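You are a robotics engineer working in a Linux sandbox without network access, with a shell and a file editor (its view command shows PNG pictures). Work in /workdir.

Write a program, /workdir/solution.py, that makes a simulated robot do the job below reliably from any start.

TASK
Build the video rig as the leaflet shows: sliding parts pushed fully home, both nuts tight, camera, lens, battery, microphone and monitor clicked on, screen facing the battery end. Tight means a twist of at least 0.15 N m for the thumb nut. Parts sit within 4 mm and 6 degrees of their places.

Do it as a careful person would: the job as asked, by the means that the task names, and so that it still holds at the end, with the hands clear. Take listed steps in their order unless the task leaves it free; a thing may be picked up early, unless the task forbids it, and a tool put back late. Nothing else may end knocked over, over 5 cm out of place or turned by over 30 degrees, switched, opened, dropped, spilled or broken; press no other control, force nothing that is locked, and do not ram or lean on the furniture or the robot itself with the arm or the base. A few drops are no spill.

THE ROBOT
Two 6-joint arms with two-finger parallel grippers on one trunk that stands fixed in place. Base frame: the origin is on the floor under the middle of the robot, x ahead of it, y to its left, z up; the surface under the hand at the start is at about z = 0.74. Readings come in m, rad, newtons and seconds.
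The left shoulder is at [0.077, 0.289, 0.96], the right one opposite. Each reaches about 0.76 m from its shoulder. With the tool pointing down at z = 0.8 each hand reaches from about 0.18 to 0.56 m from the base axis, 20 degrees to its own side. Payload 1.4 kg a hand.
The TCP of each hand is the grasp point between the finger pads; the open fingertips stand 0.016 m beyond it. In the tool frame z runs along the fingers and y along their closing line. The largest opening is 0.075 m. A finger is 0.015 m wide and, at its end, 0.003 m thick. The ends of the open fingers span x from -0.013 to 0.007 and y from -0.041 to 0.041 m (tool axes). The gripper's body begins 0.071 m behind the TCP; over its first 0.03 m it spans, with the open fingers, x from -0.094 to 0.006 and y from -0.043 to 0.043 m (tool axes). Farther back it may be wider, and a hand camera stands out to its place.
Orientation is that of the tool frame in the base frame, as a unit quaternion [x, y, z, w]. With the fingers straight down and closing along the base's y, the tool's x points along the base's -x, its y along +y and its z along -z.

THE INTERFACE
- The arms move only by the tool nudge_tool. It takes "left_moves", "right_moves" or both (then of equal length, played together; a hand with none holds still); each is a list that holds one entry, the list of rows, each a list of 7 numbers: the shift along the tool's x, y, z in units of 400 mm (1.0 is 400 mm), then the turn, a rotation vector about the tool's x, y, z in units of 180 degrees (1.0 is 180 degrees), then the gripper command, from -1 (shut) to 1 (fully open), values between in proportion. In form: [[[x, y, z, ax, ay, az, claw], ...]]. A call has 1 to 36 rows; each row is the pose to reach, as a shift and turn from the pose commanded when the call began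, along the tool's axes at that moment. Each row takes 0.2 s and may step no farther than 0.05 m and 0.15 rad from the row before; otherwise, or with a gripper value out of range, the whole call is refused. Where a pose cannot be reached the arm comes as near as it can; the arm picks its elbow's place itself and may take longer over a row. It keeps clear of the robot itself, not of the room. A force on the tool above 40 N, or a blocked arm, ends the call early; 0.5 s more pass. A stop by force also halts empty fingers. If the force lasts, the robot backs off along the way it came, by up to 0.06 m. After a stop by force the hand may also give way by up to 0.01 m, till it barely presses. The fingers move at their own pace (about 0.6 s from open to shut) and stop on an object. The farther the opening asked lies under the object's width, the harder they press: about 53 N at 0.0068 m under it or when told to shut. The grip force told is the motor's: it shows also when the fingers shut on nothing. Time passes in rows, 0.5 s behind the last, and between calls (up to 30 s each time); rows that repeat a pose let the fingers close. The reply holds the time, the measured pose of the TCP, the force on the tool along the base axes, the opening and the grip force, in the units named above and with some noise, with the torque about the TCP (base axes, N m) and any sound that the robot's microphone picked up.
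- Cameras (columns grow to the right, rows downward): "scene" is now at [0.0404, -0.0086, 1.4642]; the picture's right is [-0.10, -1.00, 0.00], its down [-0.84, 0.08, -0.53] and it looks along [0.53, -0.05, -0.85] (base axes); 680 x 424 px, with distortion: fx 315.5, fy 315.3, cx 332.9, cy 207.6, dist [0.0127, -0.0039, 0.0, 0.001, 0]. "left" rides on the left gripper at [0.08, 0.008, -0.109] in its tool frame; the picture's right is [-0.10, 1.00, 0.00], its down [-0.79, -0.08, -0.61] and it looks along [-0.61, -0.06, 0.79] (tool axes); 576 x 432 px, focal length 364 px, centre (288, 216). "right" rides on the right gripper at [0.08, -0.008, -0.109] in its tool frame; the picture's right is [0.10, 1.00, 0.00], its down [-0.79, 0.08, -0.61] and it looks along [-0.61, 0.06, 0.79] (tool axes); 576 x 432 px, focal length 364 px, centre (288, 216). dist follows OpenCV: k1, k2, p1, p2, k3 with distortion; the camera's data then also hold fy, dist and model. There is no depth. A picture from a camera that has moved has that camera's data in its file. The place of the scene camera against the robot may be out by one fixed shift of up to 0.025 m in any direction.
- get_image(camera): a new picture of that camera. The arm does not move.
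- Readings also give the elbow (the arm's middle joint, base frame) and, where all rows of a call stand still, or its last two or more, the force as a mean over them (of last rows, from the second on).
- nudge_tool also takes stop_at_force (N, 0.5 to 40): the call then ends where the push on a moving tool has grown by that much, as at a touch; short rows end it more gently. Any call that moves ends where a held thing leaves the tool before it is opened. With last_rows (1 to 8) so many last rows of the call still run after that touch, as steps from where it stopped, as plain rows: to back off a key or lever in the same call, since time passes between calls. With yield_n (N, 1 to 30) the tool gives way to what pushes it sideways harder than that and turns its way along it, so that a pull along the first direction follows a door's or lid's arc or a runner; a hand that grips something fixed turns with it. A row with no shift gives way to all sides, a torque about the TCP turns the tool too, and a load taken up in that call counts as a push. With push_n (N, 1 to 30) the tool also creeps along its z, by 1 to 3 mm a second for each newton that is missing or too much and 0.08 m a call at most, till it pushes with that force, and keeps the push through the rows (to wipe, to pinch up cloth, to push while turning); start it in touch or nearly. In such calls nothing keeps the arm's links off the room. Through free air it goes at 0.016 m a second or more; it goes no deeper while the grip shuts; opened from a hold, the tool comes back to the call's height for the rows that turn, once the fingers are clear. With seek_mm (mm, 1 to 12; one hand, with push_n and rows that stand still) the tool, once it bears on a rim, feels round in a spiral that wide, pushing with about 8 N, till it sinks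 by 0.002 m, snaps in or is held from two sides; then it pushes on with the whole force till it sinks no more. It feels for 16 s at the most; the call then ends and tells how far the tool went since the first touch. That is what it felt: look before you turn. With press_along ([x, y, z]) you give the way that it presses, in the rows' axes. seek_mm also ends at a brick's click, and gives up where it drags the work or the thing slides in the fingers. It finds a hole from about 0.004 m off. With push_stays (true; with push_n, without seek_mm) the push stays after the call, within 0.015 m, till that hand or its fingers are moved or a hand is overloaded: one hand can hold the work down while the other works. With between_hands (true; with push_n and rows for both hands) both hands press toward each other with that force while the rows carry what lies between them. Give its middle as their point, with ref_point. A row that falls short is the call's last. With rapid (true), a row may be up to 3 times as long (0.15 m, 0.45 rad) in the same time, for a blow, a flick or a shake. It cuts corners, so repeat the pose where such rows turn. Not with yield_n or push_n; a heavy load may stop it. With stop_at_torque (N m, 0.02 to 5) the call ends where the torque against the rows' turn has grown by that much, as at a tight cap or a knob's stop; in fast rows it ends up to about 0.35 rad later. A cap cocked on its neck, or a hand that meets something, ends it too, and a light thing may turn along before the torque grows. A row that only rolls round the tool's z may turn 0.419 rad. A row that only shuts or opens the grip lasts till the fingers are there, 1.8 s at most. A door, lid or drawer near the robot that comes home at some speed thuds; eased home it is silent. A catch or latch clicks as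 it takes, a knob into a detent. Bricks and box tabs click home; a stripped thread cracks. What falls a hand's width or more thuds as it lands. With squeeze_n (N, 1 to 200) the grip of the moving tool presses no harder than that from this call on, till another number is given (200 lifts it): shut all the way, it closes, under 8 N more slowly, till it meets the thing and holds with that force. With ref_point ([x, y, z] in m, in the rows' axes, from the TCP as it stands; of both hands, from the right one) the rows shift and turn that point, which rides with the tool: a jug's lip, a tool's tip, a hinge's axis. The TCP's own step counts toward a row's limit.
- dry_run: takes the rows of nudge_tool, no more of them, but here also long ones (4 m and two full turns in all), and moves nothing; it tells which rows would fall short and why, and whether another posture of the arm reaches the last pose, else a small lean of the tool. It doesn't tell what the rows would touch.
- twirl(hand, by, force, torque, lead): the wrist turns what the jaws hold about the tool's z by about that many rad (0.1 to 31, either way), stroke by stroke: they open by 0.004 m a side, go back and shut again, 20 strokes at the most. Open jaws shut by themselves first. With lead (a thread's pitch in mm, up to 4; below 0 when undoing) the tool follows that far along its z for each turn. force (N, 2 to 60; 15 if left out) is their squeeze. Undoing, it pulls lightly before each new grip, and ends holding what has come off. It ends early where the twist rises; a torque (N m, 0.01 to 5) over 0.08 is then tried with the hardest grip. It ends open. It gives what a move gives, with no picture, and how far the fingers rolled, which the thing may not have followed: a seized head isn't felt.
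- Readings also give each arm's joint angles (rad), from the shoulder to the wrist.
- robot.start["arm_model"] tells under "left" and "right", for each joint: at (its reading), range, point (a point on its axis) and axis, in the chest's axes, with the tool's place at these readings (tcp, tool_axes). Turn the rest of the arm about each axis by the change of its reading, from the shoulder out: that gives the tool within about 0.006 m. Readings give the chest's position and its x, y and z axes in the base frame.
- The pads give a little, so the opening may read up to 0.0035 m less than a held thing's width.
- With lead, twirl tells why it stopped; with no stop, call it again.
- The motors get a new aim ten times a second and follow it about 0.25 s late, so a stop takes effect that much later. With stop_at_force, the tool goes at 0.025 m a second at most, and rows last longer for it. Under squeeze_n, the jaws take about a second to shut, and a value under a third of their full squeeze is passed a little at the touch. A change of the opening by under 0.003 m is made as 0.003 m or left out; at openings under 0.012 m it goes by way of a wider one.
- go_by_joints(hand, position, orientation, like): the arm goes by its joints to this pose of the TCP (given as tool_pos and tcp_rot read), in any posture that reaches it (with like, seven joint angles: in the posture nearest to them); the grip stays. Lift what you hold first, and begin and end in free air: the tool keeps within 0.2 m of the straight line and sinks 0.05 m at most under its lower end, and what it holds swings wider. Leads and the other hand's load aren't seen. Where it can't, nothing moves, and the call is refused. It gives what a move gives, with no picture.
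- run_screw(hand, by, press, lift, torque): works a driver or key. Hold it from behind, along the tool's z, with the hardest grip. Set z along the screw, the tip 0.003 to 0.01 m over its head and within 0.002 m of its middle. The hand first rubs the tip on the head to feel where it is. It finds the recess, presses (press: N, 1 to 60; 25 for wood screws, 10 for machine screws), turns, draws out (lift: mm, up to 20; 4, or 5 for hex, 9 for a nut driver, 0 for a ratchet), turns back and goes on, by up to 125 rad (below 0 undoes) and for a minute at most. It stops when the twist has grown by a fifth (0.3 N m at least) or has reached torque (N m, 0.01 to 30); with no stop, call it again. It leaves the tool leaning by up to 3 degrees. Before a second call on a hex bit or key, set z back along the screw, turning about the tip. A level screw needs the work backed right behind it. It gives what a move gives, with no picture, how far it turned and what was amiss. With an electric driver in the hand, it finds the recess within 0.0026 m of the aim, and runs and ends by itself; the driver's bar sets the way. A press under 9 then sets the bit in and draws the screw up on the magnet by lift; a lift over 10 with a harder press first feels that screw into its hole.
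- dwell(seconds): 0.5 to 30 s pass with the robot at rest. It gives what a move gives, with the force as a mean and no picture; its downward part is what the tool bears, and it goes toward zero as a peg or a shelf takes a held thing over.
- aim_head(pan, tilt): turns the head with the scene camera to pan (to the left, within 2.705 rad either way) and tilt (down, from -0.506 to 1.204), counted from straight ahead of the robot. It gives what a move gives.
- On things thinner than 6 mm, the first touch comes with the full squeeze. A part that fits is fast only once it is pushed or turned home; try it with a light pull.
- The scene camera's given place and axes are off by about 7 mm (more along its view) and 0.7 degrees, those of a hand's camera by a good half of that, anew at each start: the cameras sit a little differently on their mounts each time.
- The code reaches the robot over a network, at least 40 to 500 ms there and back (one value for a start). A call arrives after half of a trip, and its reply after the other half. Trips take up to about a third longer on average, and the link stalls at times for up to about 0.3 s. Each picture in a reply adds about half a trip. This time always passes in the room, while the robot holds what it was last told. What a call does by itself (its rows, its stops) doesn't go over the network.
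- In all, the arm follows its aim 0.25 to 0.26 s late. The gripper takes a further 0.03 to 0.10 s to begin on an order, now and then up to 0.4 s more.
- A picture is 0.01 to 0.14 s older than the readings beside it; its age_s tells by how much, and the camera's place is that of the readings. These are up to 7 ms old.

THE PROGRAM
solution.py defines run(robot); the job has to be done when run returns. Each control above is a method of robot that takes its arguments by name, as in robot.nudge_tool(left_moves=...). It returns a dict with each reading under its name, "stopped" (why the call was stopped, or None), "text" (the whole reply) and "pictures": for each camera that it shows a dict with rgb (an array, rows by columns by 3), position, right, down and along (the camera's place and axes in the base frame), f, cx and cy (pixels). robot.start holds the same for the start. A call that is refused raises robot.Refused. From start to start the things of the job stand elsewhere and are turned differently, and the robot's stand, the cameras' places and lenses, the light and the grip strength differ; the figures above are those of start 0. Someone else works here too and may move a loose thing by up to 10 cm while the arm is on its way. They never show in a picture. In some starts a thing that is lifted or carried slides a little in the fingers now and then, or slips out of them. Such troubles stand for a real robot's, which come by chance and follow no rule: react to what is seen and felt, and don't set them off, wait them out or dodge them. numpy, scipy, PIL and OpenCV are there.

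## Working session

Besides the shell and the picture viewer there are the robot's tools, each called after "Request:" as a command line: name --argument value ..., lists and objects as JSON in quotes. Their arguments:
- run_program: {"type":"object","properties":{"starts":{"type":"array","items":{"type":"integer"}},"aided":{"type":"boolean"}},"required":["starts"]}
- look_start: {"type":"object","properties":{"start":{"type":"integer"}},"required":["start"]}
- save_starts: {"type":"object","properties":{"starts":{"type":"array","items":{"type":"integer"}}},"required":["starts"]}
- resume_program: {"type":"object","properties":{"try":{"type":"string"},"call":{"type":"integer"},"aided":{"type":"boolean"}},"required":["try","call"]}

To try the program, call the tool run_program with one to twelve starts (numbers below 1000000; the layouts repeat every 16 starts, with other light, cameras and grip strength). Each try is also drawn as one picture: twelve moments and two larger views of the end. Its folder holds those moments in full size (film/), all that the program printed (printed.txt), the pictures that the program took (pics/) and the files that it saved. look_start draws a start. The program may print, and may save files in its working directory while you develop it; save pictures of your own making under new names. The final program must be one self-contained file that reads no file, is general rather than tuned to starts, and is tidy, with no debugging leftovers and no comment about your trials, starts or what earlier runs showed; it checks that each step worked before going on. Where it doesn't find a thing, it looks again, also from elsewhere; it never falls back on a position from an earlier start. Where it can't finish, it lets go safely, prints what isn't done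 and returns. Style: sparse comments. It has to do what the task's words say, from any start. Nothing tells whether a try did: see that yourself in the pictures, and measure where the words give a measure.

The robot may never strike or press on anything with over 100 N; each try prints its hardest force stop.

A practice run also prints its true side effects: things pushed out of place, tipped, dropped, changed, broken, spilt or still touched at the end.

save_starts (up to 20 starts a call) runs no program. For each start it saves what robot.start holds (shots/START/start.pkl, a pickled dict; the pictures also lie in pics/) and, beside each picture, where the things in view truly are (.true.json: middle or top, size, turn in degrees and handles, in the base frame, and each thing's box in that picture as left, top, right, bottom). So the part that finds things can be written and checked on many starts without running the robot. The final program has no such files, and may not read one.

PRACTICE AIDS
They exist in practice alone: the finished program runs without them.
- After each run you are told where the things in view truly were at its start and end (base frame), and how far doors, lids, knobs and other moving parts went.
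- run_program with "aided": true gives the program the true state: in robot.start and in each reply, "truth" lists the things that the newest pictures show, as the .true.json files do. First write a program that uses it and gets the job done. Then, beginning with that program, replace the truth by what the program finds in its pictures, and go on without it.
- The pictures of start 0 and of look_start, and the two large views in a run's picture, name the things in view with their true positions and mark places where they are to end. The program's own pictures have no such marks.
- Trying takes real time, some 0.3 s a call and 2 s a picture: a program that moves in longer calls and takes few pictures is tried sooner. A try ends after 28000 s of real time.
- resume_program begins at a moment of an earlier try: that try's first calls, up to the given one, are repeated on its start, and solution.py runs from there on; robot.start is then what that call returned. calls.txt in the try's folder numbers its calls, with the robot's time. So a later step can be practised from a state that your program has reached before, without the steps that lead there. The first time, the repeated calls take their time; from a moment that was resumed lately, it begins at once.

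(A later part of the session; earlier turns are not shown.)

```bash
cd /workdir/dev; cat grasps.py plan.py motion.py
```

```text
from motion import *


class Grasp:
    """A tool pose in a part's frame. Those that put the part on the rig have its turn there."""

    def __init__(self, G, width, cost=0.0, spare=18, turn=None, entry=None):
        self.G, self.width, self.cost, self.turn = G, width / 1000, cost, turn
        self.opening = min((width + spare) / 1000, FULL)
        # A skewed grasp begins at another pose, and the fingers swing the part into line.
        self.skewed, self.entry = entry is not None, G if entry is None else entry


def tool_at(tip, closing, approach):
    """The tool pose with the middle between its fingertips at this point, given in mm."""
    R = np.column_stack([np.cross(closing, approach), closing, approach])
    return pose(R, (np.array(tip) - R @ (-1.5, 0, 16)) / 1000)


def fan(points, closing, width, angles, reach=0, cost=0.0, spare=18, around=None, skew=0):
    """Grasps from many sides of the closing line, with the fingertips so far past each point."""
    grasps, around = [], (-Z if abs(closing[2]) < 0.99 else -X) if around is None else around
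    for point, angle, sign in itertools.product(points, np.radians(angles), (1, -1)):
        approach = rexp(closing * angle) @ around
        G = tool_at(point + reach * approach, sign * closing, approach)
        for lean in np.radians(np.unique(pm(skew))):
            R = rexp(np.cross(closing, approach) * lean)
            entry = tool_at(point + reach * R @ approach, sign * R @ closing, R @ approach) if skew else None
            grasps.append(Grasp(G, width, cost, spare, entry=entry))
    return grasps


def final(tip, closing, width, cameras, turns=(np.eye(3),), cost=0.0, spare=14, tilts=(0,)):
    """Grasps from above with the hand's camera on one of these sides, for each turn that leaves the part the same."""
    return [Grasp(pose(turn.T) @ tool_at(tip, closing * np.sign(np.cross(closing, -Z) @ camera),
                                         rexp(closing * np.radians(tilt)) @ -Z),
                  width, cost + abs(tilt) / 80, spare, pose(turn))
            for camera in cameras for turn in turns for tilt in tilts]


def rolled(points, width, rolls, angles, reach, cost, spare=14):
    """Grasps from around a cylinder that lies along x."""
    return [g for a in np.radians(rolls) for g in fan(points, rx(a) @ Y, width, angles, reach, cost, spare, rx(a) @ -Z)]


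ROUND, STEEP, TILTS = np.arange(0, 360, 15), np.arange(-45, 46, 7.5), (0, -12, 12, -24, 24)
BOTH, TWELVE = (np.eye(3), rz(PI)), [rz(k * PI / 6) for k in range(12)]
GRASPS = {
    'rod': final((25, 0, -5.5), Y, 15, [-X], BOTH) + fan([(0, 0, -5)], Y, 15, STEEP, spare=14)
    + rolled([(-76, 0, 0), (76, 0, 0)], 15, (-30, -15, 0, 15, 30), (0,), 8, 1.5),
    'lens': final((-46, 0, -11), Y, 48.4, [-X]) + final((-32, 0, -11), Y, 48.4, [X], cost=0.2)
    + final((-46, 0, -6), Y, 48.4, [-X], [rx(a) for a in (-0.45, -0.25, 0.25, 0.45)], 0.6)
    + fan([(-35, 0, 0)], Y, 48.4, ROUND, 11) + rolled([(-35, 0, 0)], 48.4, (-21, -14, 14, 21), (0,), 6, 0.6, 11),
    'focus': final((0, 0, -8), X, 24.8, [Y, -Y], tilts=TILTS[:3])
    + fan([(0, -8, -8), (0, 18, -8)], X, 24.8, STEEP, cost=0.1)
    + fan([(0, 0, 3), (0, 22, 3)], X, 24.8, STEEP[::2], 3, 2.0, 24, skew=14),
    'matte': final((-4, 0, 81), X, 40, [Y, -Y], tilts=TILTS)
    + fan([(-4, 0, 66), (-4, -22, 72), (-4, 22, 72)], X, 40, STEEP)
    + fan([(-4, 0, 88)], X, 40, STEEP[::2], 16, 2.0, 35, skew=14)
    + fan([(-4, 0, 90)], X, 40, STEEP[::2], 16, 3.0, 35, skew=28),
    'filter': final((0, 0, 83), X, 7.2, [Y, -Y], BOTH, tilts=(*TILTS, -36, 36)) + fan([(0, 0, 83)], X, 7.2, STEEP)
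    + [g for s in (1, -1) for g in fan([(1.6 * s, 0, 87)], Y, 32, STEEP, cost=0.5, around=s * X)],
    'plate': final((0, 0, 2), Y, 44, [X, -X], tilts=TILTS)
    + fan([(0, 0, 2.5), (-20, 0, 2.5), (20, 0, 2.5)], Y, 44, STEEP, cost=0.1)
    + fan([(68, 0, 10.5)], X, 12, STEEP, cost=1.5) + fan([(-68, 0, 10.5)], X, 20, STEEP, cost=1.5),
    'battery': final((0, 0, 30), Y, 56, [X, -X], BOTH, tilts=TILTS) + final((0, 0, 35), X, 32, [Y, -Y], BOTH, 0.4)
    + final((4, 0, 42), Y, 56, [X], BOTH, 0.3)
    + fan([(0, 0, 30), (0, 0, 40)], Y, 56, ROUND, 12) + fan([(0, 0, 30)], X, 32, ROUND, 8)
    + fan([(0, 0, 30)], Z, 60, ROUND, 10, 0.2),
    'camera': final((0, 0, 35), Y, 58, [X, -X], spare=17) + fan([(0, 0, 38)], Y, 58, ROUND, 6)
    + fan([(0, 0, 35), (-8, 0, 35), (8, 0, 35)], Z, 70, ROUND, 2, 1.0),
    'mic': final((0, 0, 2), Y, 30, [X, -X], tilts=TILTS) + fan([(0, 0, 7)], X, 30, ROUND, 8, 0.2)
    + rolled([(26, 0, 36.3)], 19.8, ROUND, (-30, 0, 30), 5, 0.33)
    + rolled([(26, 0, 36.3)], 19.8, ROUND, (-30, 0, 30), 9, 0.2)
    + rolled([(-42, 0, 36.3)], 28.8, ROUND, (-34, 0, 34), 9, 1.5),
    'monitor': final((0, 0, 42), X, 16, [Y, -Y], tilts=TILTS) + fan([(0, 0, 41)], X, 16, ROUND, 2)
    + fan([(-6, 0, 5), (8, 0, 2)], Y, 30, ROUND, cost=0.3)
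    + fan([(-3, -16, 41), (-3, 16, 41), (-3, -25, 41), (-3, 25, 41)], Z, 54, STEEP * 1.5, cost=0.3, spare=16),
    'nut': [g for R in TWELVE for g in final((0, 0, 5), R @ Y, 22, [R @ X], TWELVE)]
    + [g for R in TWELVE[:6] for g in fan([(0, 0, 10)], R @ Y, 22, ROUND, 6)],
}



def pokes(tip, approaches, cost=0.0):
    """Poses of the shut fingers with their tips at a point, from these directions and with any roll."""
    return [Grasp(tool_at(tip, rexp(a * roll) @ unit(np.cross(a, X)), a), 0, cost + 2 * (1 + a[2]), 0, np.eye(4))
            for a in approaches for roll in np.arange(4) * PI / 2]


# Grasps with which a part that is on the rig is brought the rest of its way, where not those that put it on.
ONWARD = {'rod': final((-5, 0, -5.5), Y, 15, [-X, X], spare=12) + final((-50, 0, -5.5), Y, 15, [-X, X], cost=0.3, spare=12)
          + pokes((-103, 0, -7), [ry(-a) @ -Z for a in (0.1, 0.25, 0.4)], 0.5)[1::2],
          'focus': pokes((-15.5, 0, 2), [ry(-a) @ -Z for a in (0.17, 0.3)])[1::2]
          + final((-21.7, 0, -2), Y, 0, [X], cost=0.3, spare=0) + pokes((-15.5, 19, 9), [rx(-0.5) @ -Z], 2)[1::2],
          'nut': final((0, 0, 5), Y, 22, [X], spare=18)}
TONGUE = final((43, 0, 47), X, 10.6, [Y, -Y], spare=24, tilts=TILTS)
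BRACES = [g for a, out in itertools.product((0.8, 0.5, 0.2), (0.8, 0, 1.5)) for s in (1, -1)
          for g in pokes((73, 54 * s, 13.5), [rz(s * out) @ ry(a) @ -Z])]


@functools.cache
def usable(name, side):
    """The grasps in which the hand can come in and shut without touching the part elsewhere."""
    own = [(MODELS[name], np.eye(4))]

    def fits(g):
        shut, wide = (hand_shape(side, round(1000 * w)) for w in (g.width + 0.003, g.opening))
        poses = [(g.entry @ shift(z=-back), wide) for back in (0, 0.012, 0.03)] + [(g.G, shut)]
        return all(body_distance(placed(M, balls), own) > 0.0004 for M, balls in poses)

    return [g for g in GRASPS[name] if fits(g)]


class Step:
    """A part's place on the rig, the way it goes there, how far, its leading point and what takes it. In mm."""

    def __init__(self, name, place, way, depth, lead, host, force, held=None):
        self.name, self.place, self.way, self.depth = name, shift(*np.array(place) / 1000), way, depth / 1000
        self.lead, self.host, self.force, self.held = np.array(lead) / 1000, host, force, (held or depth) / 1000
        self.caught, self.twist = (0.0003, pose(rz(-1.2))) if name == 'nut' else (0.004, np.eye(4))
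        self.solids, self.clicks, self.mouth = at(SHAPES[name], *place), force > 20, apply(self.at(0), self.lead)

    def at(self, depth):
        return shift(*self.way * (depth - self.depth)) @ self.place


STEPS = [Step('rod', (-112.5, 30, 31.1), X, 65, (100, 0, 0), 'base', 11, 42),
         Step('rod', (-112.5, -30, 31.1), X, 65, (100, 0, 0), 'base', 11, 42),
         Step('focus', (-89.9, 0, 31.1), X, 135, (12.4, 0, 0), 'rod', 12, 115),
         Step('camera', (-32.5, 0, 47), -Z, 6.5, (0, 0, 0), 'base', 37),
         Step('lens', (-78.7, 0, 87), X, 8.8, (10, 0, 0), 'camera', 37),
         Step('matte', (-168.3, 0, 30.3), X, 60.2, (16, 0, 0), 'rod', 12),
         Step('battery', (43, 0, 46.7), -Z, 11.3, (0, 0, 0), 'base', 37),
         Step('filter', (-160.2, 0, 46.7), -Z, 79.5, (0, 0, 0), 'matte', 8),
         Step('plate', (-32.5, 0, 117.1), -Z, 17.5, (0, 0, 0), 'camera', 10),
         Step('nut', (-57.5, 0, 125.8), -Z, 8.8, (0, 0, 0), 'camera', 4, 2),
         Step('nut', (-7.5, 0, 125.8), -Z, 8.8, (0, 0, 0), 'camera', 4, 2),
         Step('mic', (-100.5, 0, 125.8), -Z, 8.8, (0, 0, 0), 'plate', 37),
         Step('monitor', (35.5, 0, 125.8), -Z, 8.8, (0, 0, 0), 'plate', 37)]


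@functools.cache
def rig_model(steps, base=True):
    """The parts of these steps in their places, as one model."""
    solids = SHAPES['base'] * base + [solid for step in steps for solid in step.solids]
    return Model(solids) if solids else None
import collections
from scipy.spatial import cKDTree
from grasps import *

# The stances in which parts are put down, where not only upright.
STEADY = {'camera': [0, 1, 2, 3, 4], 'monitor': [0, 1, 2, 3], 'battery': [0, 1, 2, 3, 4], 'mic': [0, 1, 2],
          'nut': [0, 2]}
LIFT = 0.035
Leg = collections.namedtuple('Leg', 'cost thing arm grasp place', defaults=[None] * 3)


def outline(bodies):
    """Points that cover the bodies as seen from above."""
    points = np.vstack([apply(M, model.skin)[:, :2] for model, M in bodies] + [np.full((1, 2), 9)])
    return np.unique(np.round(points / 0.006), axis=0) * 0.006


def built(B, steps=STEPS):
    return [(MODELS['base'], B)] + [(MODELS[s.name], B @ s.place) for s in steps]


def lanes(B, steps=STEPS):
    """The rig with the room that its sliding parts need."""
    return built(B) + [(MODELS[s.name], B @ s.at(depth)) for s in steps if s.way is X
                       for depth in np.arange(-0.015, s.depth, 0.02)]


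def strain(arm, poses):
    """A cost for tool poses that grows toward the end of the arm's reach."""
    room = arm.solve(poses)[1]
    return np.where(room > 0.03, 6 * np.maximum(0.15 - room, 0), np.inf)


def fitting_cost(arm, B, step, grasps):
    """What it costs to put the part on with each grasp, for one or many poses of the base."""
    cost = np.full(B.shape[:-2] + (len(grasps),), np.inf)
    for k, g in enumerate(grasps):
        if g.turn is not None:
            poses = [shift(z=0.008) @ step.at(-0.015), step.place @ step.twist]
            cost[..., k] = strain(arm, B[..., None, :, :] @ (np.array(poses) @ g.turn @ g.G)).max(-1)
    return cost


class Planner(Mover):
    """Chooses grasps, and places where a part is put down to be gripped anew."""

    def placements(self, thing, keep_out):
        """Poses in which the part could be put down, with what they cost."""
        found, cradled = [], thing.name in ('rod', 'filter')
        if cradled:
            rest = self.all(thing.name + ' rest')[0]
            slots = [rest.M @ shift(*np.array(place) / 1000) for _, place in CRADLED[rest.name]]
            found = [(M @ pose(R), 0.5) for M in slots for R in BOTH
                     if body_distance(skin_balls(thing.model, M), self.bodies(thing, rest)) > 0.005]
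        taken = cKDTree(np.vstack([outline(self.bodies(thing)), keep_out]))
        grid = np.stack(np.meshgrid(np.arange(0.22, 0.56, 0.015), np.arange(-0.56, 0.6, 0.015)), -1).reshape(-1, 2)
        free = np.minimum(taken.query(grid)[0], self.margin(grid) - 0.01)
        reach = np.hypot(grid[:, 0] - 0.06, np.abs(grid[:, 1]) - 0.3)
        shared = np.hypot(grid[:, 0] - 0.06, np.abs(grid[:, 1]) + 0.3) < 0.48
        worth = np.minimum(free - thing.model.radius, 0.05) - 0.5 * np.maximum(np.abs(reach - 0.34) - 0.09, 0)
        worth, spots = np.where(free > 0.035, worth + 0.02 * shared, -1), []
        while len(spots) < 14 and worth.max() > -0.1:
            spots.append(grid[worth.argmax()])
            worth[np.linalg.norm(grid - spots[-1], axis=1) < 0.06] = -1
        for k, yaw in itertools.product(STEADY.get(thing.name, [0]), np.arange(16) * PI / 8):
            S = STANCES[thing.name][k]
            shape = thin(outline([(thing.model, pose(rz(yaw)) @ S)])[:-1], 60)
            points = np.reshape(spots, (-1, 1, 2)) + shape
            room = np.minimum(taken.query(points)[0], self.margin(points)).min(1, initial=1)
            found += [(on_table(*p, yaw) @ S, 2 * cradled + 8 * max(0.05 - r, 0))
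                      for p, r in zip(spots, room) if r > 0.018]
        return found

    def touched(self, balls, thing):
        return [t for t in self.things if t is not thing and body_distance(balls, [(t.model, t.M)]) < (
            -0.0005 if t.name == thing.name + ' rest' else 0.004)]

    def in_the_way(self, arm, thing, T, opening):
        """The things that keep the open hand from this pose, or None if the arm does not get there at all."""
        poses = np.array([T, T @ shift(z=-0.02), T @ shift(z=-0.045), shift(z=LIFT) @ T])
        qs, room = arm.solve(poses)
        if room.min() < 0 or min(self.clearance(arm, q, [], opening, table=False) for q in qs) < 0.002:
            return None
        eye = (poses[2] @ arm.mount)[:3, 3]
        if SLAB.cast(eye, apply(T, [(0, 0, 0.01)]) - 0.005 * X - eye)[0][0] < 1:
            return None
        return self.touched(np.vstack([placed(P, hand_shape(arm.side, round(1000 * opening))) for P in poses]), thing)

    def in_the_lane(self, arm, thing, step, grasp):
        """The things that keep the hand from putting the part on, or None if the arm or the rig does."""
        poses = self.site @ np.array([step.at(depth) for depth in np.linspace(step.held, -0.015, 5)])
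        qs, rig = arm.solve(poses @ grasp.turn @ grasp.G)[0], built(self.site, STEPS[:STEPS.index(step)])
        if min(self.clearance(arm, q, rig, grasp.width + more) for q in qs[::4] for more in (-0.004, 0.006)) < 0.0005:
            return None
        if step.name == 'lens' and not self.brace_for(arm, qs[0], self.site):
            return None
        if step is not self.step:
            return []
        balls = np.vstack([arm.balls(q, grasp.opening) for q in qs] + [skin_balls(thing.model, M) for M in poses])
        return [t for t in self.touched(balls, thing) if t.loose]

    def brace_for(self, arm, q, B):
        """A tool pose in which the other arm can hold the base down while this one pushes from these joint angles."""
        other, rig = self.other(arm), built(B, STEPS[:5])
        poses = B @ np.array([g.G for g in BRACES])
        costs = np.maximum(strain(other, poses), strain(other, poses @ shift(z=-0.05))) + [g.cost for g in BRACES]
        # The robot keeps the commanded poses apart, and these lie far beyond the soft arms.
        pushing = np.vstack([arm.balls(q + arm.yield_to(q, force * B[:3, 0], 0 * Z), 0.06) for force in (0, 20, 40)])
        best, least = None, np.inf
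        for k in np.argsort(costs):
            if costs[k] >= least:
                break
            joints = other.solve(shift(z=0.005) @ poses[k])[0]
            balls, pressing = (other.balls(joints + other.yield_to(joints, -force * Z, 0.016 * Z), 0.001) for force in (0, 25))
            room = min(min(arm_distance(b, pushing), stand_distance(b) + 0.01) for b in (balls, pressing))
            free = min(body_distance(balls, rig + [(t.model, t.M) for t in self.things if t.loose and arm.held]),
                       table_distance(balls) - 0.008, leaflet_distance(balls, self.leaflet) - 0.015)
            if room > 0.012 and free > 0.002 and costs[k] + 30 * max(0.05 - room, 0) < least:
                best, least = BRACES[k], costs[k] + 30 * max(0.05 - room, 0)
        return best

    def plan(self, thing, step, keep_out, waiting=()):
        """The first leg of a part's cheapest way onto the rig. If other things wait for it, it is only put aside."""
        options = [(arm, g) for arm in self.arms for g in usable(thing.name, arm.side)]
        places, putting = (np.array(a) for a in zip((thing.M, np.inf), *self.placements(thing, keep_out)))
        gripping, fitting = [], []
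        for arm in self.arms:
            grasps = usable(thing.name, arm.side)
            T, cost = places[:, None] @ np.array([g.G for g in grasps]), np.array([g.cost for g in grasps])
            T[0] = thing.M @ np.array([g.entry for g in grasps])
            low = np.zeros(T.shape[:2])
            for k, g in enumerate(grasps):
                balls = hand_shape(arm.side, round(1000 * g.opening))
                rows, index = np.unique(T[:, k, 2].round(5), axis=0, return_inverse=True)
                low[:, k] = ((rows[:, :3] @ balls[:, :3].T - balls[:, 3] * 1.4).min(1) + rows[:, 3])[index]
            ok = (low > TABLE + 0.0012) & (T[..., 2, 2] < -0.2)
            c = np.full(ok.shape, np.inf)
            c[ok] = np.maximum(strain(arm, T[ok]), strain(arm, shift(z=LIFT) @ T[ok])) + 0.8 * (1 + T[ok][:, 2, 2])
            gripping.append(c + cost / 2)
            fitting.append(fitting_cost(arm, self.site, step, grasps) + cost / 2)
        gripping, fitting = np.hstack(gripping), np.hstack(fitting)
        gripping[0] += [1.5 * thing.failed.count((arm.side, g.G.tobytes())) for arm, g in options]
        square = np.array([np.inf if g.skewed else 0 for _, g in options])
        checked = {}
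        while True:
            to_go, legs = fitting, []
            for _ in range(4):
                onward = gripping + square + to_go
                through = gripping + (1 + putting + onward.min(1))[:, None]
                legs.append((through.min(0), through.argmin(0), onward.argmin(1)))
                to_go = np.minimum(fitting, legs[-1][0])
            total = gripping[0] + (legs[-1][0] if waiting else to_go)
            k = total.argmin()
            if not np.isfinite(total[k]):
                return Leg(np.inf, thing)
            path = [(0, k)]
            for cost, place, pick in legs[::-1]:
                if cost[k] < fitting[k] or waiting and len(path) == 1:
                    path += [(place[k], k), (place[k], pick[place[k]])]
                    k = path[-1][1]
            for p, k in [leg for leg in path + [(-1, k)] if leg not in checked]:
                arm, g = options[k]
                if p < 0:
                    found = self.in_the_lane(arm, thing, step, g)
                else:
                    found = self.in_the_way(arm, thing, places[p] @ (g.G if p else g.entry), g.opening)
                checked[p, k] = found
                if found != []:
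                    loose = found and p <= 0 and all(t.portable and t not in waiting for t in found)
                    (fitting if p < 0 else gripping[p])[k] += 4 * len(found) if loose else np.inf
                    break
            else:
                self.path = [(p, *options[k], places[p]) for p, k in path]
                (arm, g), found = options[path[0][1]], checked[path[0]] or checked[-1, path[-1][1]]
                if not found:
                    return Leg(total.min(), thing, arm, g, places[path[1][0]] if len(path) > 1 else None)
                hand = placed(thing.M @ g.entry, hand_shape(arm.side, round(1000 * g.opening)))[:, :2]
                leg = self.put_aside(found[0], np.vstack([keep_out, hand]), (*waiting, thing))
                if leg.arm:
                    return leg._replace(cost=total.min())
                if checked[path[0]]:
                    gripping[path[0]] = np.inf
                else:
                    fitting[path[-1][1]] = np.inf

    def put_aside(self, thing, keep_out, waiting):
        step = next(s for s in STEPS if s.name == thing.name and s not in self.done)
        return self.plan(thing, step, np.vstack([keep_out, outline([(thing.model, thing.M)])]), waiting)
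import itertools
from world import *

SURVEY = np.array([(0.35, -0.14, 2.03, 1.3, 1.21, 0.48), (0.72, 0.67, 0.83, 1.43, 1.98, -1.57),
                   (0.12, -0.06, 1.78, 1.27, 2.0, -1.41), (0.1, 0.58, 0.89, 1.38, 1.6, -1.7),
                   (-0.64, 0.37, 1.39, 1.28, 1.58, -1.69), (-0.89, 0.37, 1.39, 1.28, 1.58, -1.69),
                   (-0.35, 0.58, 0.89, 1.38, 1.54, 1.7), (-0.11, 0.37, 1.39, 1.28, 1.56, 1.69)])
PARK = np.array([-0.9, -0.1, 1.7, 1.4, PI / 2, 0])
RAISE = np.array([0, -1, 0.2, 0.3, 0, 0])


def bezier(points, t):
    points = np.repeat(np.array(points)[:, None], len(t), 1)
    while len(points) > 1:
        points = points[:-1] + t[:, None] * np.diff(points, axis=0)
    return points[0]


def paced(arm, points):
    """Joint angles along a curve, a row apart, easing in and out."""
    qs = bezier(points, np.linspace(0, 1, 25))
    tips = np.array([arm.at(q)[:3, 3] for q in qs])
    rows = np.maximum(np.linalg.norm(np.diff(tips, axis=0), axis=1) / 0.03, np.abs(np.diff(qs, axis=0)).max(1) / 0.1)
    rows = np.r_[0, np.cumsum(rows + 1e-9)]
    t = np.linspace(0, 1, int(rows[-1]) + 3)[1:]
    t -= 0.6 * np.sin(2 * PI * t) / (2 * PI)
    return bezier(points, np.interp(t * rows[-1], rows, np.linspace(0, 1, 25)))


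class Mover(World):
    """Moves the arms through free air, and looks around."""

    def other(self, arm):
        return self.arms[1 - self.arms.index(arm)]

    def clearance(self, arm, q, bodies, opening=None, load=None, table=True):
        """How far the arm and its load, given as balls in the tool frame, stay from everything."""
        M, balls, other = arm.at(q), arm.balls(q, opening), self.other(arm)
        rooms = [stand_distance(placed(fk(arm.side, q - arm.error_at(q)) @ inv(M), balls))]
        if load is not None:
            balls = np.vstack([balls, placed(M, load)])
            rooms.append(stand_distance(balls) + 0.012)
        if other.busy:
            rooms.append(arm_distance(balls, other.balls(other.q)))
        return min(*rooms, table_distance(balls) if table else 1, leaflet_distance(balls, self.leaflet),
                   body_distance(balls, bodies))

    def route(self, arm, start, end):
        bodies = self.bodies(arm.held)
        load = skin_balls(arm.held.model, arm.held.offset)[::2] if arm.held else None
        ends = [(arm.at(q)[:3, 3], self.clearance(arm, q, bodies, load=load)) for q in (start, end)]
        lifts = sorted(itertools.product((0, 0.12, 0.25, 0.45, 0.7), repeat=2), key=lambda h: sum(h) + max(h))
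        best, most = None, -0.012
        for k in range(150):
            vias = np.array([start, end]) + np.outer(lifts[k % 25], RAISE)
            vias += RNG.normal(size=(2, 6)) * 0.06 * (k // 25)
            vias = np.clip(vias, Q_MIN + 0.1, np.maximum(Q_MAX - 0.1, [start, end]))
            qs, worst = paced(arm, [start, vias[0], vias[0], vias[1], vias[1], end]), 0
            for q in RNG.permutation(qs):
                tip = arm.at(q)[:3, 3]
                wanted = min(0.025, *(room - 0.003 + 0.15 * np.linalg.norm(tip - p) for p, room in ends))
                worst = min(worst, self.clearance(arm, q, bodies, load=load) - wanted)
                if worst <= most:
                    break
            if worst == 0:
                return qs
            if worst > most:
                best, most = qs, worst
        if best is None:
            raise Trouble(f'no free way for the {arm.side} arm')
        return best

    def move(self, arm, q, shake=False):
        arm.get_in_step()
        arm.bias = np.zeros(6)
        arm.play([*self.route(arm, arm.q, q), *(arm.shaken(q) if shake else [])])
        arm.goal, arm.parked = arm.at(q), False

    def park(self, arm):
        if not arm.parked and not arm.busy:
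            self.move(arm, PARK + arm.error_at(PARK))
            arm.parked = True

    def travel(self, arm, M, shake=False):
        q, room = arm.solve(M)
        if room < -0.02:
            raise Trouble(f'the {arm.side} arm cannot reach')
        self.park(self.other(arm))
        self.move(arm, q, shake)

    def sweep(self, arm, poses):
        """Pictures from high above the table, with the readings that belong to them."""
        self.park(self.other(arm))
        shots = []
        for q in poses:
            self.move(arm, q + arm.error_at(q))
            shots.append((arm.picture(), arm.read, arm.width))
            arm.opening = 0
        return shots

    def look_from(self, arm, poses):
        arm.opening = 0
        return [HandView(arm, *shot) for shot in self.sweep(arm, poses)]

    def look_everywhere(self):
        poses = SURVEY + RNG.uniform(-1, 1, SURVEY.shape) * [0.2, 0.05, 0.05, 0.1, 0.2, 0.25]
        return [view for arm in self.arms for view in self.look_from(arm, poses)]

    def look_around(self, centre, count=3):
        """Views that between them show the table around a point more than once."""
        points = np.r_[centre[:2], TABLE + 0.02] + RNG.normal(size=(150, 3)) * [0.08, 0.08, 0]
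        options, seen, chosen = [], np.zeros(len(points)), []
        for arm in self.arms:
            for q in RNG.uniform((-1, -0.3, 0.8, 1.1, 1.2, -1.8), (1.1, 0.8, 2.2, 1.43, 1.95, 1.8), (500, 6)):
                T = arm.at(q + arm.error_at(q))
                P = apply(inv(T @ arm.mount), points)
                if T[2, 3] > TABLE + 0.15 and P[:, 2].min() > 0.05:
                    uv = arm.bare.project(P)
                    shown = arm.bare.inside(uv, 25) & (arm.bare.block_depth(uv) > 1)
                    options.append((arm, q, shown / np.maximum(np.linalg.norm(P, axis=1), 0.33)))
        while options and len(chosen) < count:
            arm, q, shown = options.pop(np.argmax([o[2] @ 0.7 ** seen - 40 * sum(
                np.abs(o[1] - q).max() < 0.6 or o[0] is not arm for arm, q in chosen) for o in options]))
            if self.clearance(arm, q + arm.error_at(q), self.bodies()) > 0.028:
                chosen.append((arm, q))
                seen += shown
        return [view for arm, q in chosen for view in self.look_from(arm, [q])]

    def search(self, thing):
        """Finds a thing that has left its place, and whatever else has moved around there."""
        views, centre, old, thing.astray = [], thing.centre, thing.carrier, False
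        for attempt in range(4):
            views += self.look_everywhere() if attempt % 2 else self.look_around(centre)
            others = [(t, t.carrier) for t in self.things if t.loose and t is not thing and self.gone(t, views)]
            for lost, _ in others + [(thing, old)]:
                lost.carrier = None
            for lost, spot in others + [(thing, old)]:
                found = self.find(lost, views, True)
                lost.carrier = lost.carrier or spot
                dbg('  found' if found else '  not found', lost.name, lost.centre * 1000, 'was', apply(spot.M, lost.model.centre) * 1000, lost.M[2, :3])
            if found:
                break
        candidates.cache_clear()
        if thing.elusive and not found:
            raise Hopeless(f'the {thing.name} is nowhere to be seen')
        thing.elusive = not found

    def survey(self):
        views = []
        for arm in self.arms:
            shots = self.sweep(arm, SURVEY)
            first = [(self.robot.start['pictures'][arm.side], None, self.robot.start[arm.side + '_gripper_width'])]
            arm.mount = find_mount(arm.side, [(View(p), width) for p, _, width in first + shots[:2]], arm.mount)
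            views += [HandView(arm, *shot) for shot in shots]
            arm.bare = views[-1]
        rough = self.calibrate(views)
        self.things = [Thing(name) for name in KINDS]
        found = self.take_stock(views)
        self.spots = [spot for spot in self.spots if spot not in rough]
        adjust(self.arms, self.spots)
        for _ in range(2):
            if not found:
                views += self.look_everywhere()
                found = self.take_stock(views)
        self.map_table(views)
        candidates.cache_clear()
        if not found:
            raise Trouble('not found: ' + ', '.join(t.name for t in self.things if not t.carrier))
```

```bash
cd /workdir/dev; cat skills.py ground.py harness.py sitetest.py why.py
```

```text
from plan import *

WEIGHT = dict(rod=1.7, focus=1.7, camera=5.7, lens=2.3, matte=2.2, battery=2.0, filter=0.7, plate=2.5, nut=0.3, mic=1.6,
              monitor=2.0)


def spiral(width):
    r = width * np.sqrt(np.linspace(0, 1, int(width / 0.0003)))
    return np.column_stack([r * np.cos(2400 * r), r * np.sin(2400 * r), 0 * r])


class Handler(Planner):
    """Picks things up and puts them down."""

    def away(self, arm, T, way, load=None):
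        """A tool pose moved along the way until the hand and its load are clear of everything."""
        bodies, best = self.bodies(arm.held), shift(*0.03 * way) @ T
        for distance in (0.035, 0.045, 0.06, 0.075, 0.09, 0.11):
            q, room = arm.solve(shift(*distance * way) @ T)
            if room < 0:
                break
            best = shift(*distance * way) @ T
            if min(self.clearance(arm, q, bodies, opening, load) for opening in (None, 0.004)) > 0.011:
                break
        return best

    def inspect(self, arm, thing):
        """Where a lying thing is as this hand sees it."""
        match = self.match(arm.view(), thing, 0.005, 0.08)
        if match.quality < 0.45:
            match = max(match, self.match(match.view, thing, 0.012, 0.2), key=lambda m: m.quality)
        dbg('  see', thing.name, f'{match.quality:.2f} {match.shown:.2f}', twist_between(thing.M, match.place) * 1000, [round(float(preference(match.view, thing.model, match.M, turned(thing.model, match.M, R), self.bodies(thing, view=match.view))), 3) for R in TWINS.get(thing.name, [])]); match.quality < 0.5 and shot(match.view, [(thing.model, match.M)] + self.bodies(thing, view=match.view))
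        if match.quality < 0.3 or match.shown < 0.2:
            raise Missing(thing)
        R = self.best_twin(thing, [match], 0.033 if thing.name == 'battery' else 0.02)
        if R is not None:
            self.lay(thing, turned(thing.model, match.place, R))
            raise Trouble(f'the {thing.name} lies the other way round')
        if gap(match.place, thing.M)[0] > 0.008:
            self.lay(thing, match.place)
        thing.carrier.add(match)
        adjust(self.arms, self.spots)
        for other in self.things:
            if other.loose and other is not thing and not other.elusive and self.gone(other, [match.view]):
                raise Missing(other)
        return match.place

    def check_hold(self, arm, view):
        """Measures how the held thing sits in the fingers. Only a clearly different and better fit counts as a slip."""
        thing, A, others = arm.held, adjoint(inv(arm.seat)), self.bodies(arm.held, view=view)
        tight, *loose = (Match(view, thing.model, inv(arm.mount) @ arm.seat,
                               A @ np.diag(np.array([slide, 0.6, slide, 8, turn, 8]) / 1000) ** 2 @ A.T, others)
                         for slide, turn in ((1, 12), (3, 70), (7, 250)))
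        best = max(loose, key=lambda m: m.score * m.colours)
        dbg('  hold', thing.name, *(f'{m.score:.2f}/{m.colours:.2f}' for m in (tight, *loose)), tight.n, twist_between(inv(arm.seat), inv(arm.mount @ tight.M)) * 1000); tight.score < 0.5 and shot(view, [(thing.model, tight.M)])
        thing.offset = arm.mount @ tight.M
        if best.score * best.colours > tight.score * tight.colours + 0.05:
            if np.percentile(np.abs(best.edges.offsets(tight.M)[0] - best.edges.offsets(best.M)[0]), 95) > 2.5:
                dbg('  SLIP', twist_between(inv(arm.seat), inv(arm.mount @ best.M)) * 1000); shot(view, [(thing.model, best.M)])
                thing.offset = arm.seat = arm.mount @ best.M

    def take_hold(self, arm, thing, grasp):
        """Shuts the fingers on a thing that lies, and returns its pose as this hand saw it."""
        arm.opening, arm.grasp, arm.in_step, T = grasp.opening, grasp, False, thing.M @ grasp.entry
        back = inv(T) @ self.away(arm, T, -T[:3, 2])
        self.travel(arm, T @ back, True)
        for _ in range(3):
            T = self.inspect(arm, thing) @ grasp.entry
            distance, angle = gap(arm.tool, T @ back)
            arm.slide(T @ back, shake=distance > 0.006 or angle > 0.06)
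            if distance < 0.006 and angle < 0.06:
                break
        arm.settle(T)
        if gap(arm.tool, T)[0] > 0.008:
            raise Trouble(f'the hand does not get to the {thing.name}')
        off = (inv(T) @ arm.tool)[:3, 3]
        arm.grip(0)
        dbg('  grip', thing.name, round(arm.width * 1000, 1), grasp.width * 1000, off * 1000)
        if not -0.005 < arm.width - grasp.width < 0.003:
            arm.grip(grasp.opening)
            arm.slide(T @ back)
            raise Trouble(f'the grip on the {thing.name} failed')
        arm.seat = inv(grasp.G @ shift(off[0], 0, off[2]))
        return T @ inv(grasp.entry)

    def pick(self, arm, thing, grasp):
        T = self.take_hold(arm, thing, grasp) @ grasp.entry
        arm.held, arm.origin = thing, thing.M
        thing.ride(arm, arm.seat)
        arm.load = WEIGHT[thing.name], apply(thing.offset, thing.model.centre)
        up = self.away(arm, T, Z, skin_balls(thing.model, thing.offset))
        arm.slide(up, 0.01, True)
        J = jacobian(arm.side, arm.q, thing.centre)[2]; dbg('  weight', round(WEIGHT[thing.name] + J[1:3] @ (STIFFNESS * (arm.solve(up)[0] - arm.q))[1:3] / (J[1:3] @ J[1:3]), 1))
        arm.glance = arm.view()
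        self.check_hold(arm, arm.glance)

    def let_go(self, arm, opening):
        arm.held = arm.load = None
        with contextlib.suppress(Trouble):
            arm.lean(arm.tool, 0 * Z, 0 * Z, 3)
        arm.grip(opening, squeeze_n=200)

    def put_down(self, arm, M):
        thing = arm.held
        self.travel(arm, self.away(arm, M @ inv(thing.offset), Z, skin_balls(thing.model, thing.offset)), True)
        self.check_hold(arm, arm.view())
        T = M @ inv(thing.offset)
        arm.slide(shift(z=(arm.goal - T)[2, 3]) @ T)
        arm.slide(shift(z=0.003) @ T, 0.01, True)
        centre = apply(thing.offset, thing.model.centre)
        arm.lean(T, -(3 + WEIGHT[thing.name]) * Z, centre, 4, 0.5)
        if (thing.M - M)[2, 3] > 0.012 and thing.name == 'filter':
            arm.lean(arm.tool, -3 * Z, centre, 3, 0.5, [shift(*p) @ arm.tool for p in spiral(0.008)])
            arm.lean(T, -4 * Z, centre, 8, 0.5)
        dbg('  down', twist_between(M, thing.M) * 1000)
        if (thing.M - M)[2, 3] > 0.012:
            arm.origin = None
            raise Trouble(f'the {thing.name} does not get down')
        self.lay(thing, thing.M)
        self.let_go(arm, arm.grasp.opening)
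        arm.slide(self.away(arm, arm.tool, -T[:3, 2]), 0.01)
        self.inspect(arm, thing)

    def carry_out(self, leg, finish=None):
        """Picks the leg's thing up, and puts it down or hands it to finish."""
        dbg(leg.thing.name, leg.arm.side, round(leg.cost, 1), leg.place is not None and leg.place[:3, 3] * 1000, round(np.degrees(np.arccos(-(leg.thing.M @ leg.grasp.G)[2, 2].round(6)))))
        leg.thing.failed.append((leg.arm.side, leg.grasp.G.tobytes()))
        self.pick(leg.arm, leg.thing, leg.grasp)
        finish(leg.arm) if leg.place is None else self.put_down(leg.arm, leg.place)
        leg.thing.failed.pop()

    def set_free(self, arm):
        """After a trouble: gets the hand into free air, and puts down what it still holds."""
        thing = arm.held
        if thing:
            with contextlib.suppress(Trouble):
                arm.send([arm.aim] * 3)
            if arm.width < max(arm.grasp.width - 0.008, 0.003):
                dbg('  LOST', thing.name, thing.centre * 1000, arm.width)
                self.lay(thing, thing.M)
                arm.held, arm.load, thing.astray = None, None, True
        load = skin_balls(thing.model, thing.offset) if arm.held else None
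        arm.goal = arm.tool
        with contextlib.suppress(Trouble):
            arm.slide(self.away(arm, arm.tool, Z if arm.held else unit(Z - arm.tool[:3, 2]), load), 0.01)
        if arm.held:
            self.check_hold(arm, arm.view())
            places = [(arm.origin, 0)] * (arm.origin is not None) + self.placements(thing, outline(lanes(self.site)))
            T = np.array([M for M, _ in places]) @ inv(thing.offset)
            hand = hand_shape(arm.side, round(1000 * arm.grasp.opening))
            costs = strain(arm, T) + [cost + 300 * max(-table_distance(placed(P, hand)), 0) for P, (_, cost) in zip(T, places)]
            for k in np.argsort(costs + 0.3 * RNG.random(len(costs)))[:np.isfinite(costs).sum()]:
                if self.in_the_way(arm, thing, T[k], arm.grasp.opening) == []:
                    return self.put_down(arm, places[k][0])
            raise Trouble(f'there is no place for the {thing.name}')
from skills import *

SITES = np.array([on_table(x, y, yaw) for x in np.arange(0.24, 0.53, 0.02) for y in np.arange(-0.24, 0.25, 0.02)
                  for yaw in np.arange(36) * PI / 18])
LANE, FOOT = (cKDTree(outline(bodies)[:-1]) for bodies in (lanes(np.eye(4)), built(np.eye(4), [])))


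def strokes(A, B):
    turn = np.arccos(np.clip(np.sum(A[..., :2, 0] * B[..., :2, 0], -1), -1, 1))
    return np.hypot(np.linalg.norm((A - B)[..., :2, 3], axis=-1) / 0.055, turn / 0.55)


def nearness(shape, sites, thing):
    """How near a thing comes to a shape of the rig at each of these sites, as seen from above."""
    points = thin(outline([(thing.model, thing.M)])[:-1], 70)
    return shape.query((points - sites[:, None, :2, 3]) @ sites[:, :2, :2], distance_upper_bound=0.1)[0].min(1)


class Preparer(Handler):
    """Gets the base to where the arms can build on it, with room around it."""

    def reach_cost(self, sites):
        """What the arms' reach makes the steps cost at each of these sites."""
        total = np.zeros(len(sites))
        for step in STEPS:
            i, costs = np.flatnonzero(np.isfinite(total)), []
            grasps = list({(g.turn @ g.G).round(4).__add__(0).tobytes(): g for g in GRASPS[step.name]
                           if g.turn is not None}.values())
            for arm in self.arms:
                above = [pose(R @ DOWN, t.centre + 0.02 * Z) for R in TWELVE for t in self.all(step.name)]
                handover = 0 if not above or np.isfinite(strain(arm, above)).any() else 8 if step.name in ('rod', 'filter') else 1.5
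                cost = handover + (fitting_cost(arm, sites[i], step, grasps) + [g.cost for g in grasps]).min(1)
                if step.name == 'lens':
                    cost += strain(self.other(arm), sites[i, None] @ np.array([g.G for g in BRACES[:24]])).min(1)
                    outward = sites[i, :2, 3] - 0.12 * sites[i, :2, 0] - (0.06, 0.3 * SIDE[arm.side])
                    cost += np.where(np.sum(outward * sites[i, :2, 0], 1) < -0.08, np.inf, 0)
                costs.append(cost)
            total[i] += np.min(costs, 0)
            if step.name == 'nut':
                poses = sites[i, None] @ np.array([step.at(-0.01) @ g.turn @ g.G for g in grasps])
                rolls = np.max([np.sum(arm.solve(poses)[1] > 0.14, 1) for arm in self.arms], 0)
                total[i] += np.where(rolls > 2, 0.4 * np.maximum(6 - rolls, 0), np.inf)
        points = thin(LANE.data, 150) @ sites[:, :2, :2].transpose(0, 2, 1) + sites[:, None, :2, 3]
        foot = thin(FOOT.data, 60) @ sites[:, :2, :2].transpose(0, 2, 1) + sites[:, None, :2, 3]
        room = np.minimum(self.margin(foot).min(1), self.margin(points, False).min(1))
        room = np.minimum(room, points[..., 0].min(1) - 0.15)
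        return total + np.where(room > 0.02, 30 * np.maximum(0.07 - room, 0), np.inf)

    def choose_site(self):
        """The best site, the base's way there, and the things that are in the way."""
        here, things = self.base.M, [t for t in self.things if t.loose]
        sites, costs = np.vstack([[here], self.sites]), np.r_[self.reach_cost(here[None]), self.site_costs]
        costs[1:] += 0.8 + 0.7 * strokes(here, self.sites)
        spare, blocks = np.r_[0, np.full(len(self.sites), 0.01)], {}
        for thing in things:
            room = nearness(LANE, sites, thing) - spare - 0.045 * (thing.centre[2] > TABLE + 0.04 and not thing.portable)
            blocks[thing] = (room < 0.02) & thing.portable
            if thing.portable:
                costs += 1.2 * blocks[thing]
            elif thing.name == 'lens rest':
                costs += 1.5 * (room < 0.005) + 20 * (nearness(FOOT, sites, thing) < spare)
            else:
                costs += 20 * (room < 0.008) + 40 * np.maximum(0.03 - room, 0)
        best = np.inf, None
        for k in np.argsort(costs):
            if costs[k] >= best[0]:
                break
            way = np.array(line(here, sites[k], 0.015, 0.12))
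            met = [t for t in things if k and nearness(FOOT, way, t).min() < (0.016 if t.portable else 0.007)]
            cost = costs[k] + sum(1.2 if t.portable else 20 for t in met if not blocks[t][k])
            if cost < best[0]:
                best = cost, sites[k], way[:len(way) * bool(k)], [t for t in things if t.portable and (blocks[t][k] or t in met)]
        if best[1] is None:
            raise Trouble('there is no place to build the rig')
        dbg('site', round(best[0], 1), round(costs[0], 1), *(np.r_[M[:2, 3] * 1000, np.degrees(yaw_of(M))].round() for M in (here, best[1])), [t.name for t in best[3]])
        return best[1:]

    def drag(self, goal):
        """Grips the base by its tongue, takes some of its weight and draws it to the goal."""
        base = self.base

        def cost(arm, g):
            poses = np.array([shift(z=LIFT) @ base.M, base.M, goal, shift(z=LIFT) @ goal]) @ g.G
            blocked = any(self.in_the_way(arm, base, T, g.opening) != [] for T in poses[1:3])
            return g.cost + 2 * strain(arm, poses).max() + 9 * blocked + base.failed.count((arm, g))

        arm, grasp = min(itertools.product(self.arms, TONGUE), key=lambda option: cost(*option))
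        base.failed.append((arm, grasp))
        B, tips = self.take_hold(arm, base, grasp), 0.01 * Z
        motion = unit(np.r_[(goal - B)[:2, 3], 0, 0, 0, 0.1 * yaw_of(goal @ inv(B))])
        wrench, limits = motion * [11, 11, 0, 0, 0, 0.8] + [0, 0, 15, 0, 0, 0], np.array([24, 24, 15, 0, 0, 1.4])
        try:
            arm.lean(B @ inv(arm.seat), 15 * Z, tips)
            for M in line(B, goal, 0.007, 0.08) + [goal] * 8:
                T = M @ inv(arm.seat)
                arm.lean(T, wrench, tips)
                lag = np.r_[apply(T, tips) - apply(arm.tool, tips), rlog(T[:3, :3] @ arm.tool[:3, :3].T)]
                lag[:2] += FLEX * wrench[:2]
                dbg('  drag', wrench[[0, 1, 5]], lag * 1000, round(arm.width * 1000, 1))
                wrench = np.clip(wrench + lag * [150, 150, 0, 0, 0, 3], -limits, limits)
                there = M is goal and np.hypot(*lag[:2]) < 0.004 and abs(lag[5]) < 0.03
                if there or lag[2] < -0.009 or abs(arm.width - grasp.width) > 0.004:
                    break
        finally:
            self.let_go(arm, grasp.opening)
            self.lay(base, arm.tool @ arm.seat)
        arm.slide(self.away(arm, arm.tool, Z), 0.01)
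        base.failed.pop()
        self.inspect(arm, base)

    def make_room(self):
        """Does what comes next, and tells whether the building can begin."""
        self.site, way, things = self.choose_site()
        if things:
            keep_out = outline(lanes(self.site) + [(self.base.model, M) for M in way])
            keep_out = np.vstack([keep_out + 0.015 * R[0, :2] for R in TWELVE[::2]])
            legs = [self.put_aside(thing, keep_out, [self.base]) for thing in things]
            for leg in legs:
                leg.thing.stuck = not any(other.arm for other in legs)
            if not things[0].stuck:
                self.carry_out(min(legs, key=lambda leg: leg.cost))
        elif len(way):
            self.drag(between(self.base.M, self.site, 1 / np.ceil(strokes(self.base.M, self.site))))
        return not things and not len(way)

    def rate_sites(self):
        costs = self.reach_cost(SITES)
        self.site, self.step = self.base.M, None
        self.sites, self.site_costs = SITES[np.isfinite(costs)], costs[np.isfinite(costs)]
import sys,os,pickle,time,glob,traceback; sys.path.insert(0,'/workdir/dev')
import numpy as np
np.set_printoptions(precision=1,suppress=True,linewidth=170)
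class Proxy:
    def __init__(s,robot,n=0): s.r,s.start,s.n,s.truth,s.log=robot,robot.start,n,[],[]
    def __getattr__(s,k):
        f=getattr(s.r,k)
        if k=='Refused': return f
        def g(**kw):
            r=f(**kw); s.n+=1
            if r.get('truth'):
                s.truth=r['truth']
                with open('truth.pkl','ab') as f_: pickle.dump((s.n,r['truth']),f_)
            return r
        return g
def save(w,tag):
    r=w.robot; keep=[(a.robot,a.blocks,a.reply) for a in w.arms]; w.robot=None
    for a in w.arms: a.robot,a.blocks,a.reply=None,{},None
    import copyreg,vision
    names={id(m):k for k,m in vision.MODELS.items()}
    class P(pickle.Pickler):
        def persistent_id(s,o): return names.get(id(o)) if isinstance(o,vision.Model) else str(sys.modules['grasps'].STEPS.index(o)) if type(o).__name__=='Step' else None
    P(open(f'ck_{tag}.pkl','wb')).dump((w.__dict__,r.n)); sys.modules['kin'].dbg(f'[ck {tag} call {r.n}]')
    w.robot=r
    for a,k in zip(w.arms,keep): a.robot,a.blocks,a.reply=k
def load(cls,robot,path):
    import vision
    class U(pickle.Unpickler):
        def persistent_load(s,k): return sys.modules['grasps'].STEPS[int(k)] if k.isdigit() else vision.MODELS[k]
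    d,n=U(open(glob.glob(path)[0],'rb')).load(); w=cls.__new__(cls); w.__dict__=d; w.robot=robot and Proxy(robot,n)
    for a in w.arms: a.robot=w.robot; a.clicked=False
    if robot:
        import kin,cv2; cv2.setNumThreads(1); kin.LOG.append(open('log.txt','w')); overlays()
        for a in w.arms: a.note(robot.start)
    return w
def overlays():
    import kin,data,cv2
    n=[0]
    def f(view,bodies):
        bodies=[b for b in bodies if np.linalg.norm(b[1][:3,3])<0.4]
        cv2.imwrite(f'ov{n[0]:03d}.jpg',data.draw(view,bodies)[::-1,::-1]); kin.dbg(f'    [ov{n[0]}]'); n[0]+=1
    kin.SHOTS.append(f)
def picview(w,path,width=0.0):
    import json,cv2,data,explore,kin,arm as A
    side='left' if 'left' in os.path.basename(path) else 'right'
    p=json.load(open(path[:-3]+'json')); p['rgb']=cv2.imread(path)[...,::-1]
    return A.HandView(w.arms[side=='right'],p,kin.ik_all(side,data.campose(p)@kin.inv(explore.CAM[side])),width)
def begin(cls,robot):
    import kin,cv2; cv2.setNumThreads(1); kin.LOG.append(open('log.txt','w')); overlays()
    return cls(Proxy(robot)),int(os.getcwd().split('start')[-1])
def marks(cls):
    t0=time.time()
    def mark(w,tag):
        save(w,f'{len(w.done):02d}{tag}'); return f'DONE {tag} real {time.time()-t0:.0f} cpu {time.process_time():.0f} mem {__import__("resource").getrusage(0).ru_maxrss>>10} sim {max(a.reply["clock"] for a in w.arms):.0f}'
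    cls.mark=mark
def go(cls,robot,path=None):
    import job,kin
    marks(cls)
    w=load(cls,robot,path) if path else begin(cls,robot)[0]
    kin.STAMP.append(lambda: w.robot.n if w.robot else 0)
    try:
        try: w.build() if not path else w.carry_on()
        except (job.Trouble,robot.Refused) as e: kin.dbg('STOPPED',e); print('Stopped',e)
        w.withdraw()
    except Exception: kin.dbg('CRASH',traceback.format_exc()); print('CRASH'); save(w,'crash')
from plantest import *
from ground import *
np.set_printoptions(precision=1,suppress=True,linewidth=170)
import kin; kin.LOG.append(open('/dev/null','w'))
class T(Preparer):
    def carry_out(s,leg,finish=None): s.out.append('>'+leg.thing.name[:3]); s.lay(leg.thing,leg.place)
    def drag(s,goal): s.out.append('D'); s.lay(s.base,goal)
for s in map(int,sys.argv[1:]):
    w=truth_world(s,T); w.out=out=[]; t0=time.time(); B0=w.base.M
    w.rate_sites(); c0=w.reach_cost(B0[None])
    for _ in range(20):
        if w.make_room(): break
    out.insert(0,f'{[np.r_[M[:2,3]*1000,np.degrees(yaw_of(M))].round().astype(int).tolist() for M in (B0,w.site)]} {c0}->{w.reach_cost(w.site[None])} {time.time()-t0:.0f}s'); out.append('\n   ')
    keep=outline(lanes(w.site))
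    for step in STEPS:
        w.step=step; o=''
        for _ in range(8):
            c=[t for t in w.all(step.name) if t.lying]
            if not c: break
            r=min((w.plan(t,step,keep) for t in c),key=lambda l:l.cost)
            if not r.arm: o+='FAIL'; break
            o+=r.arm.side[0]+('*' if r.grasp.skewed else '')+('' if r.thing in c else '['+r.thing.name+']')
            if r.place is None: o+=f'{r.cost:.1f}'; break
            w.lay(r.thing,r.place)
        out.append(step.name[:3]+':'+o)
        if c: r.thing.ride(w.base,step.place); w.done[step]=r.thing
    print(s,' '.join(out),flush=True)
from sitetest import *
import collections
def why(w,t):
    out=collections.Counter(); best=[]
    for arm in w.arms:
        for g in usable(t.name,arm.side):
            T_=t.M@g.entry; b=placed(T_,hand_shape(arm.side,round(1000*g.opening)))
            if (b[:,2]-1.4*b[:,3]).min()<TABLE+.0012 or T_[2,2]>-0.2: continue
            r=min(arm.solve(T_)[1],arm.solve(shift(z=LIFT)@T_)[1])
            if r<=0.03: out[arm.side[0]+' reach']+=1; best.append(round(float(r),2)); continue
            f=w.in_the_way(arm,t,T_,g.opening); out[arm.side[0]+' '+str(f and [x.name for x in f])]+=1
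    print(t.name,t.centre*1000,round(np.degrees(yaw_of(t.M))),t.M[2,:3],dict(out),sorted(best)[-2:])
for s,n in ((0,'filter'),(0,'nut'),(8,'monitor'),(13,'nut'),(14,'lens'),(15,'camera')):
    w=truth_world(s,T); print(s)
    for t in w.all(n): why(w,t)
```

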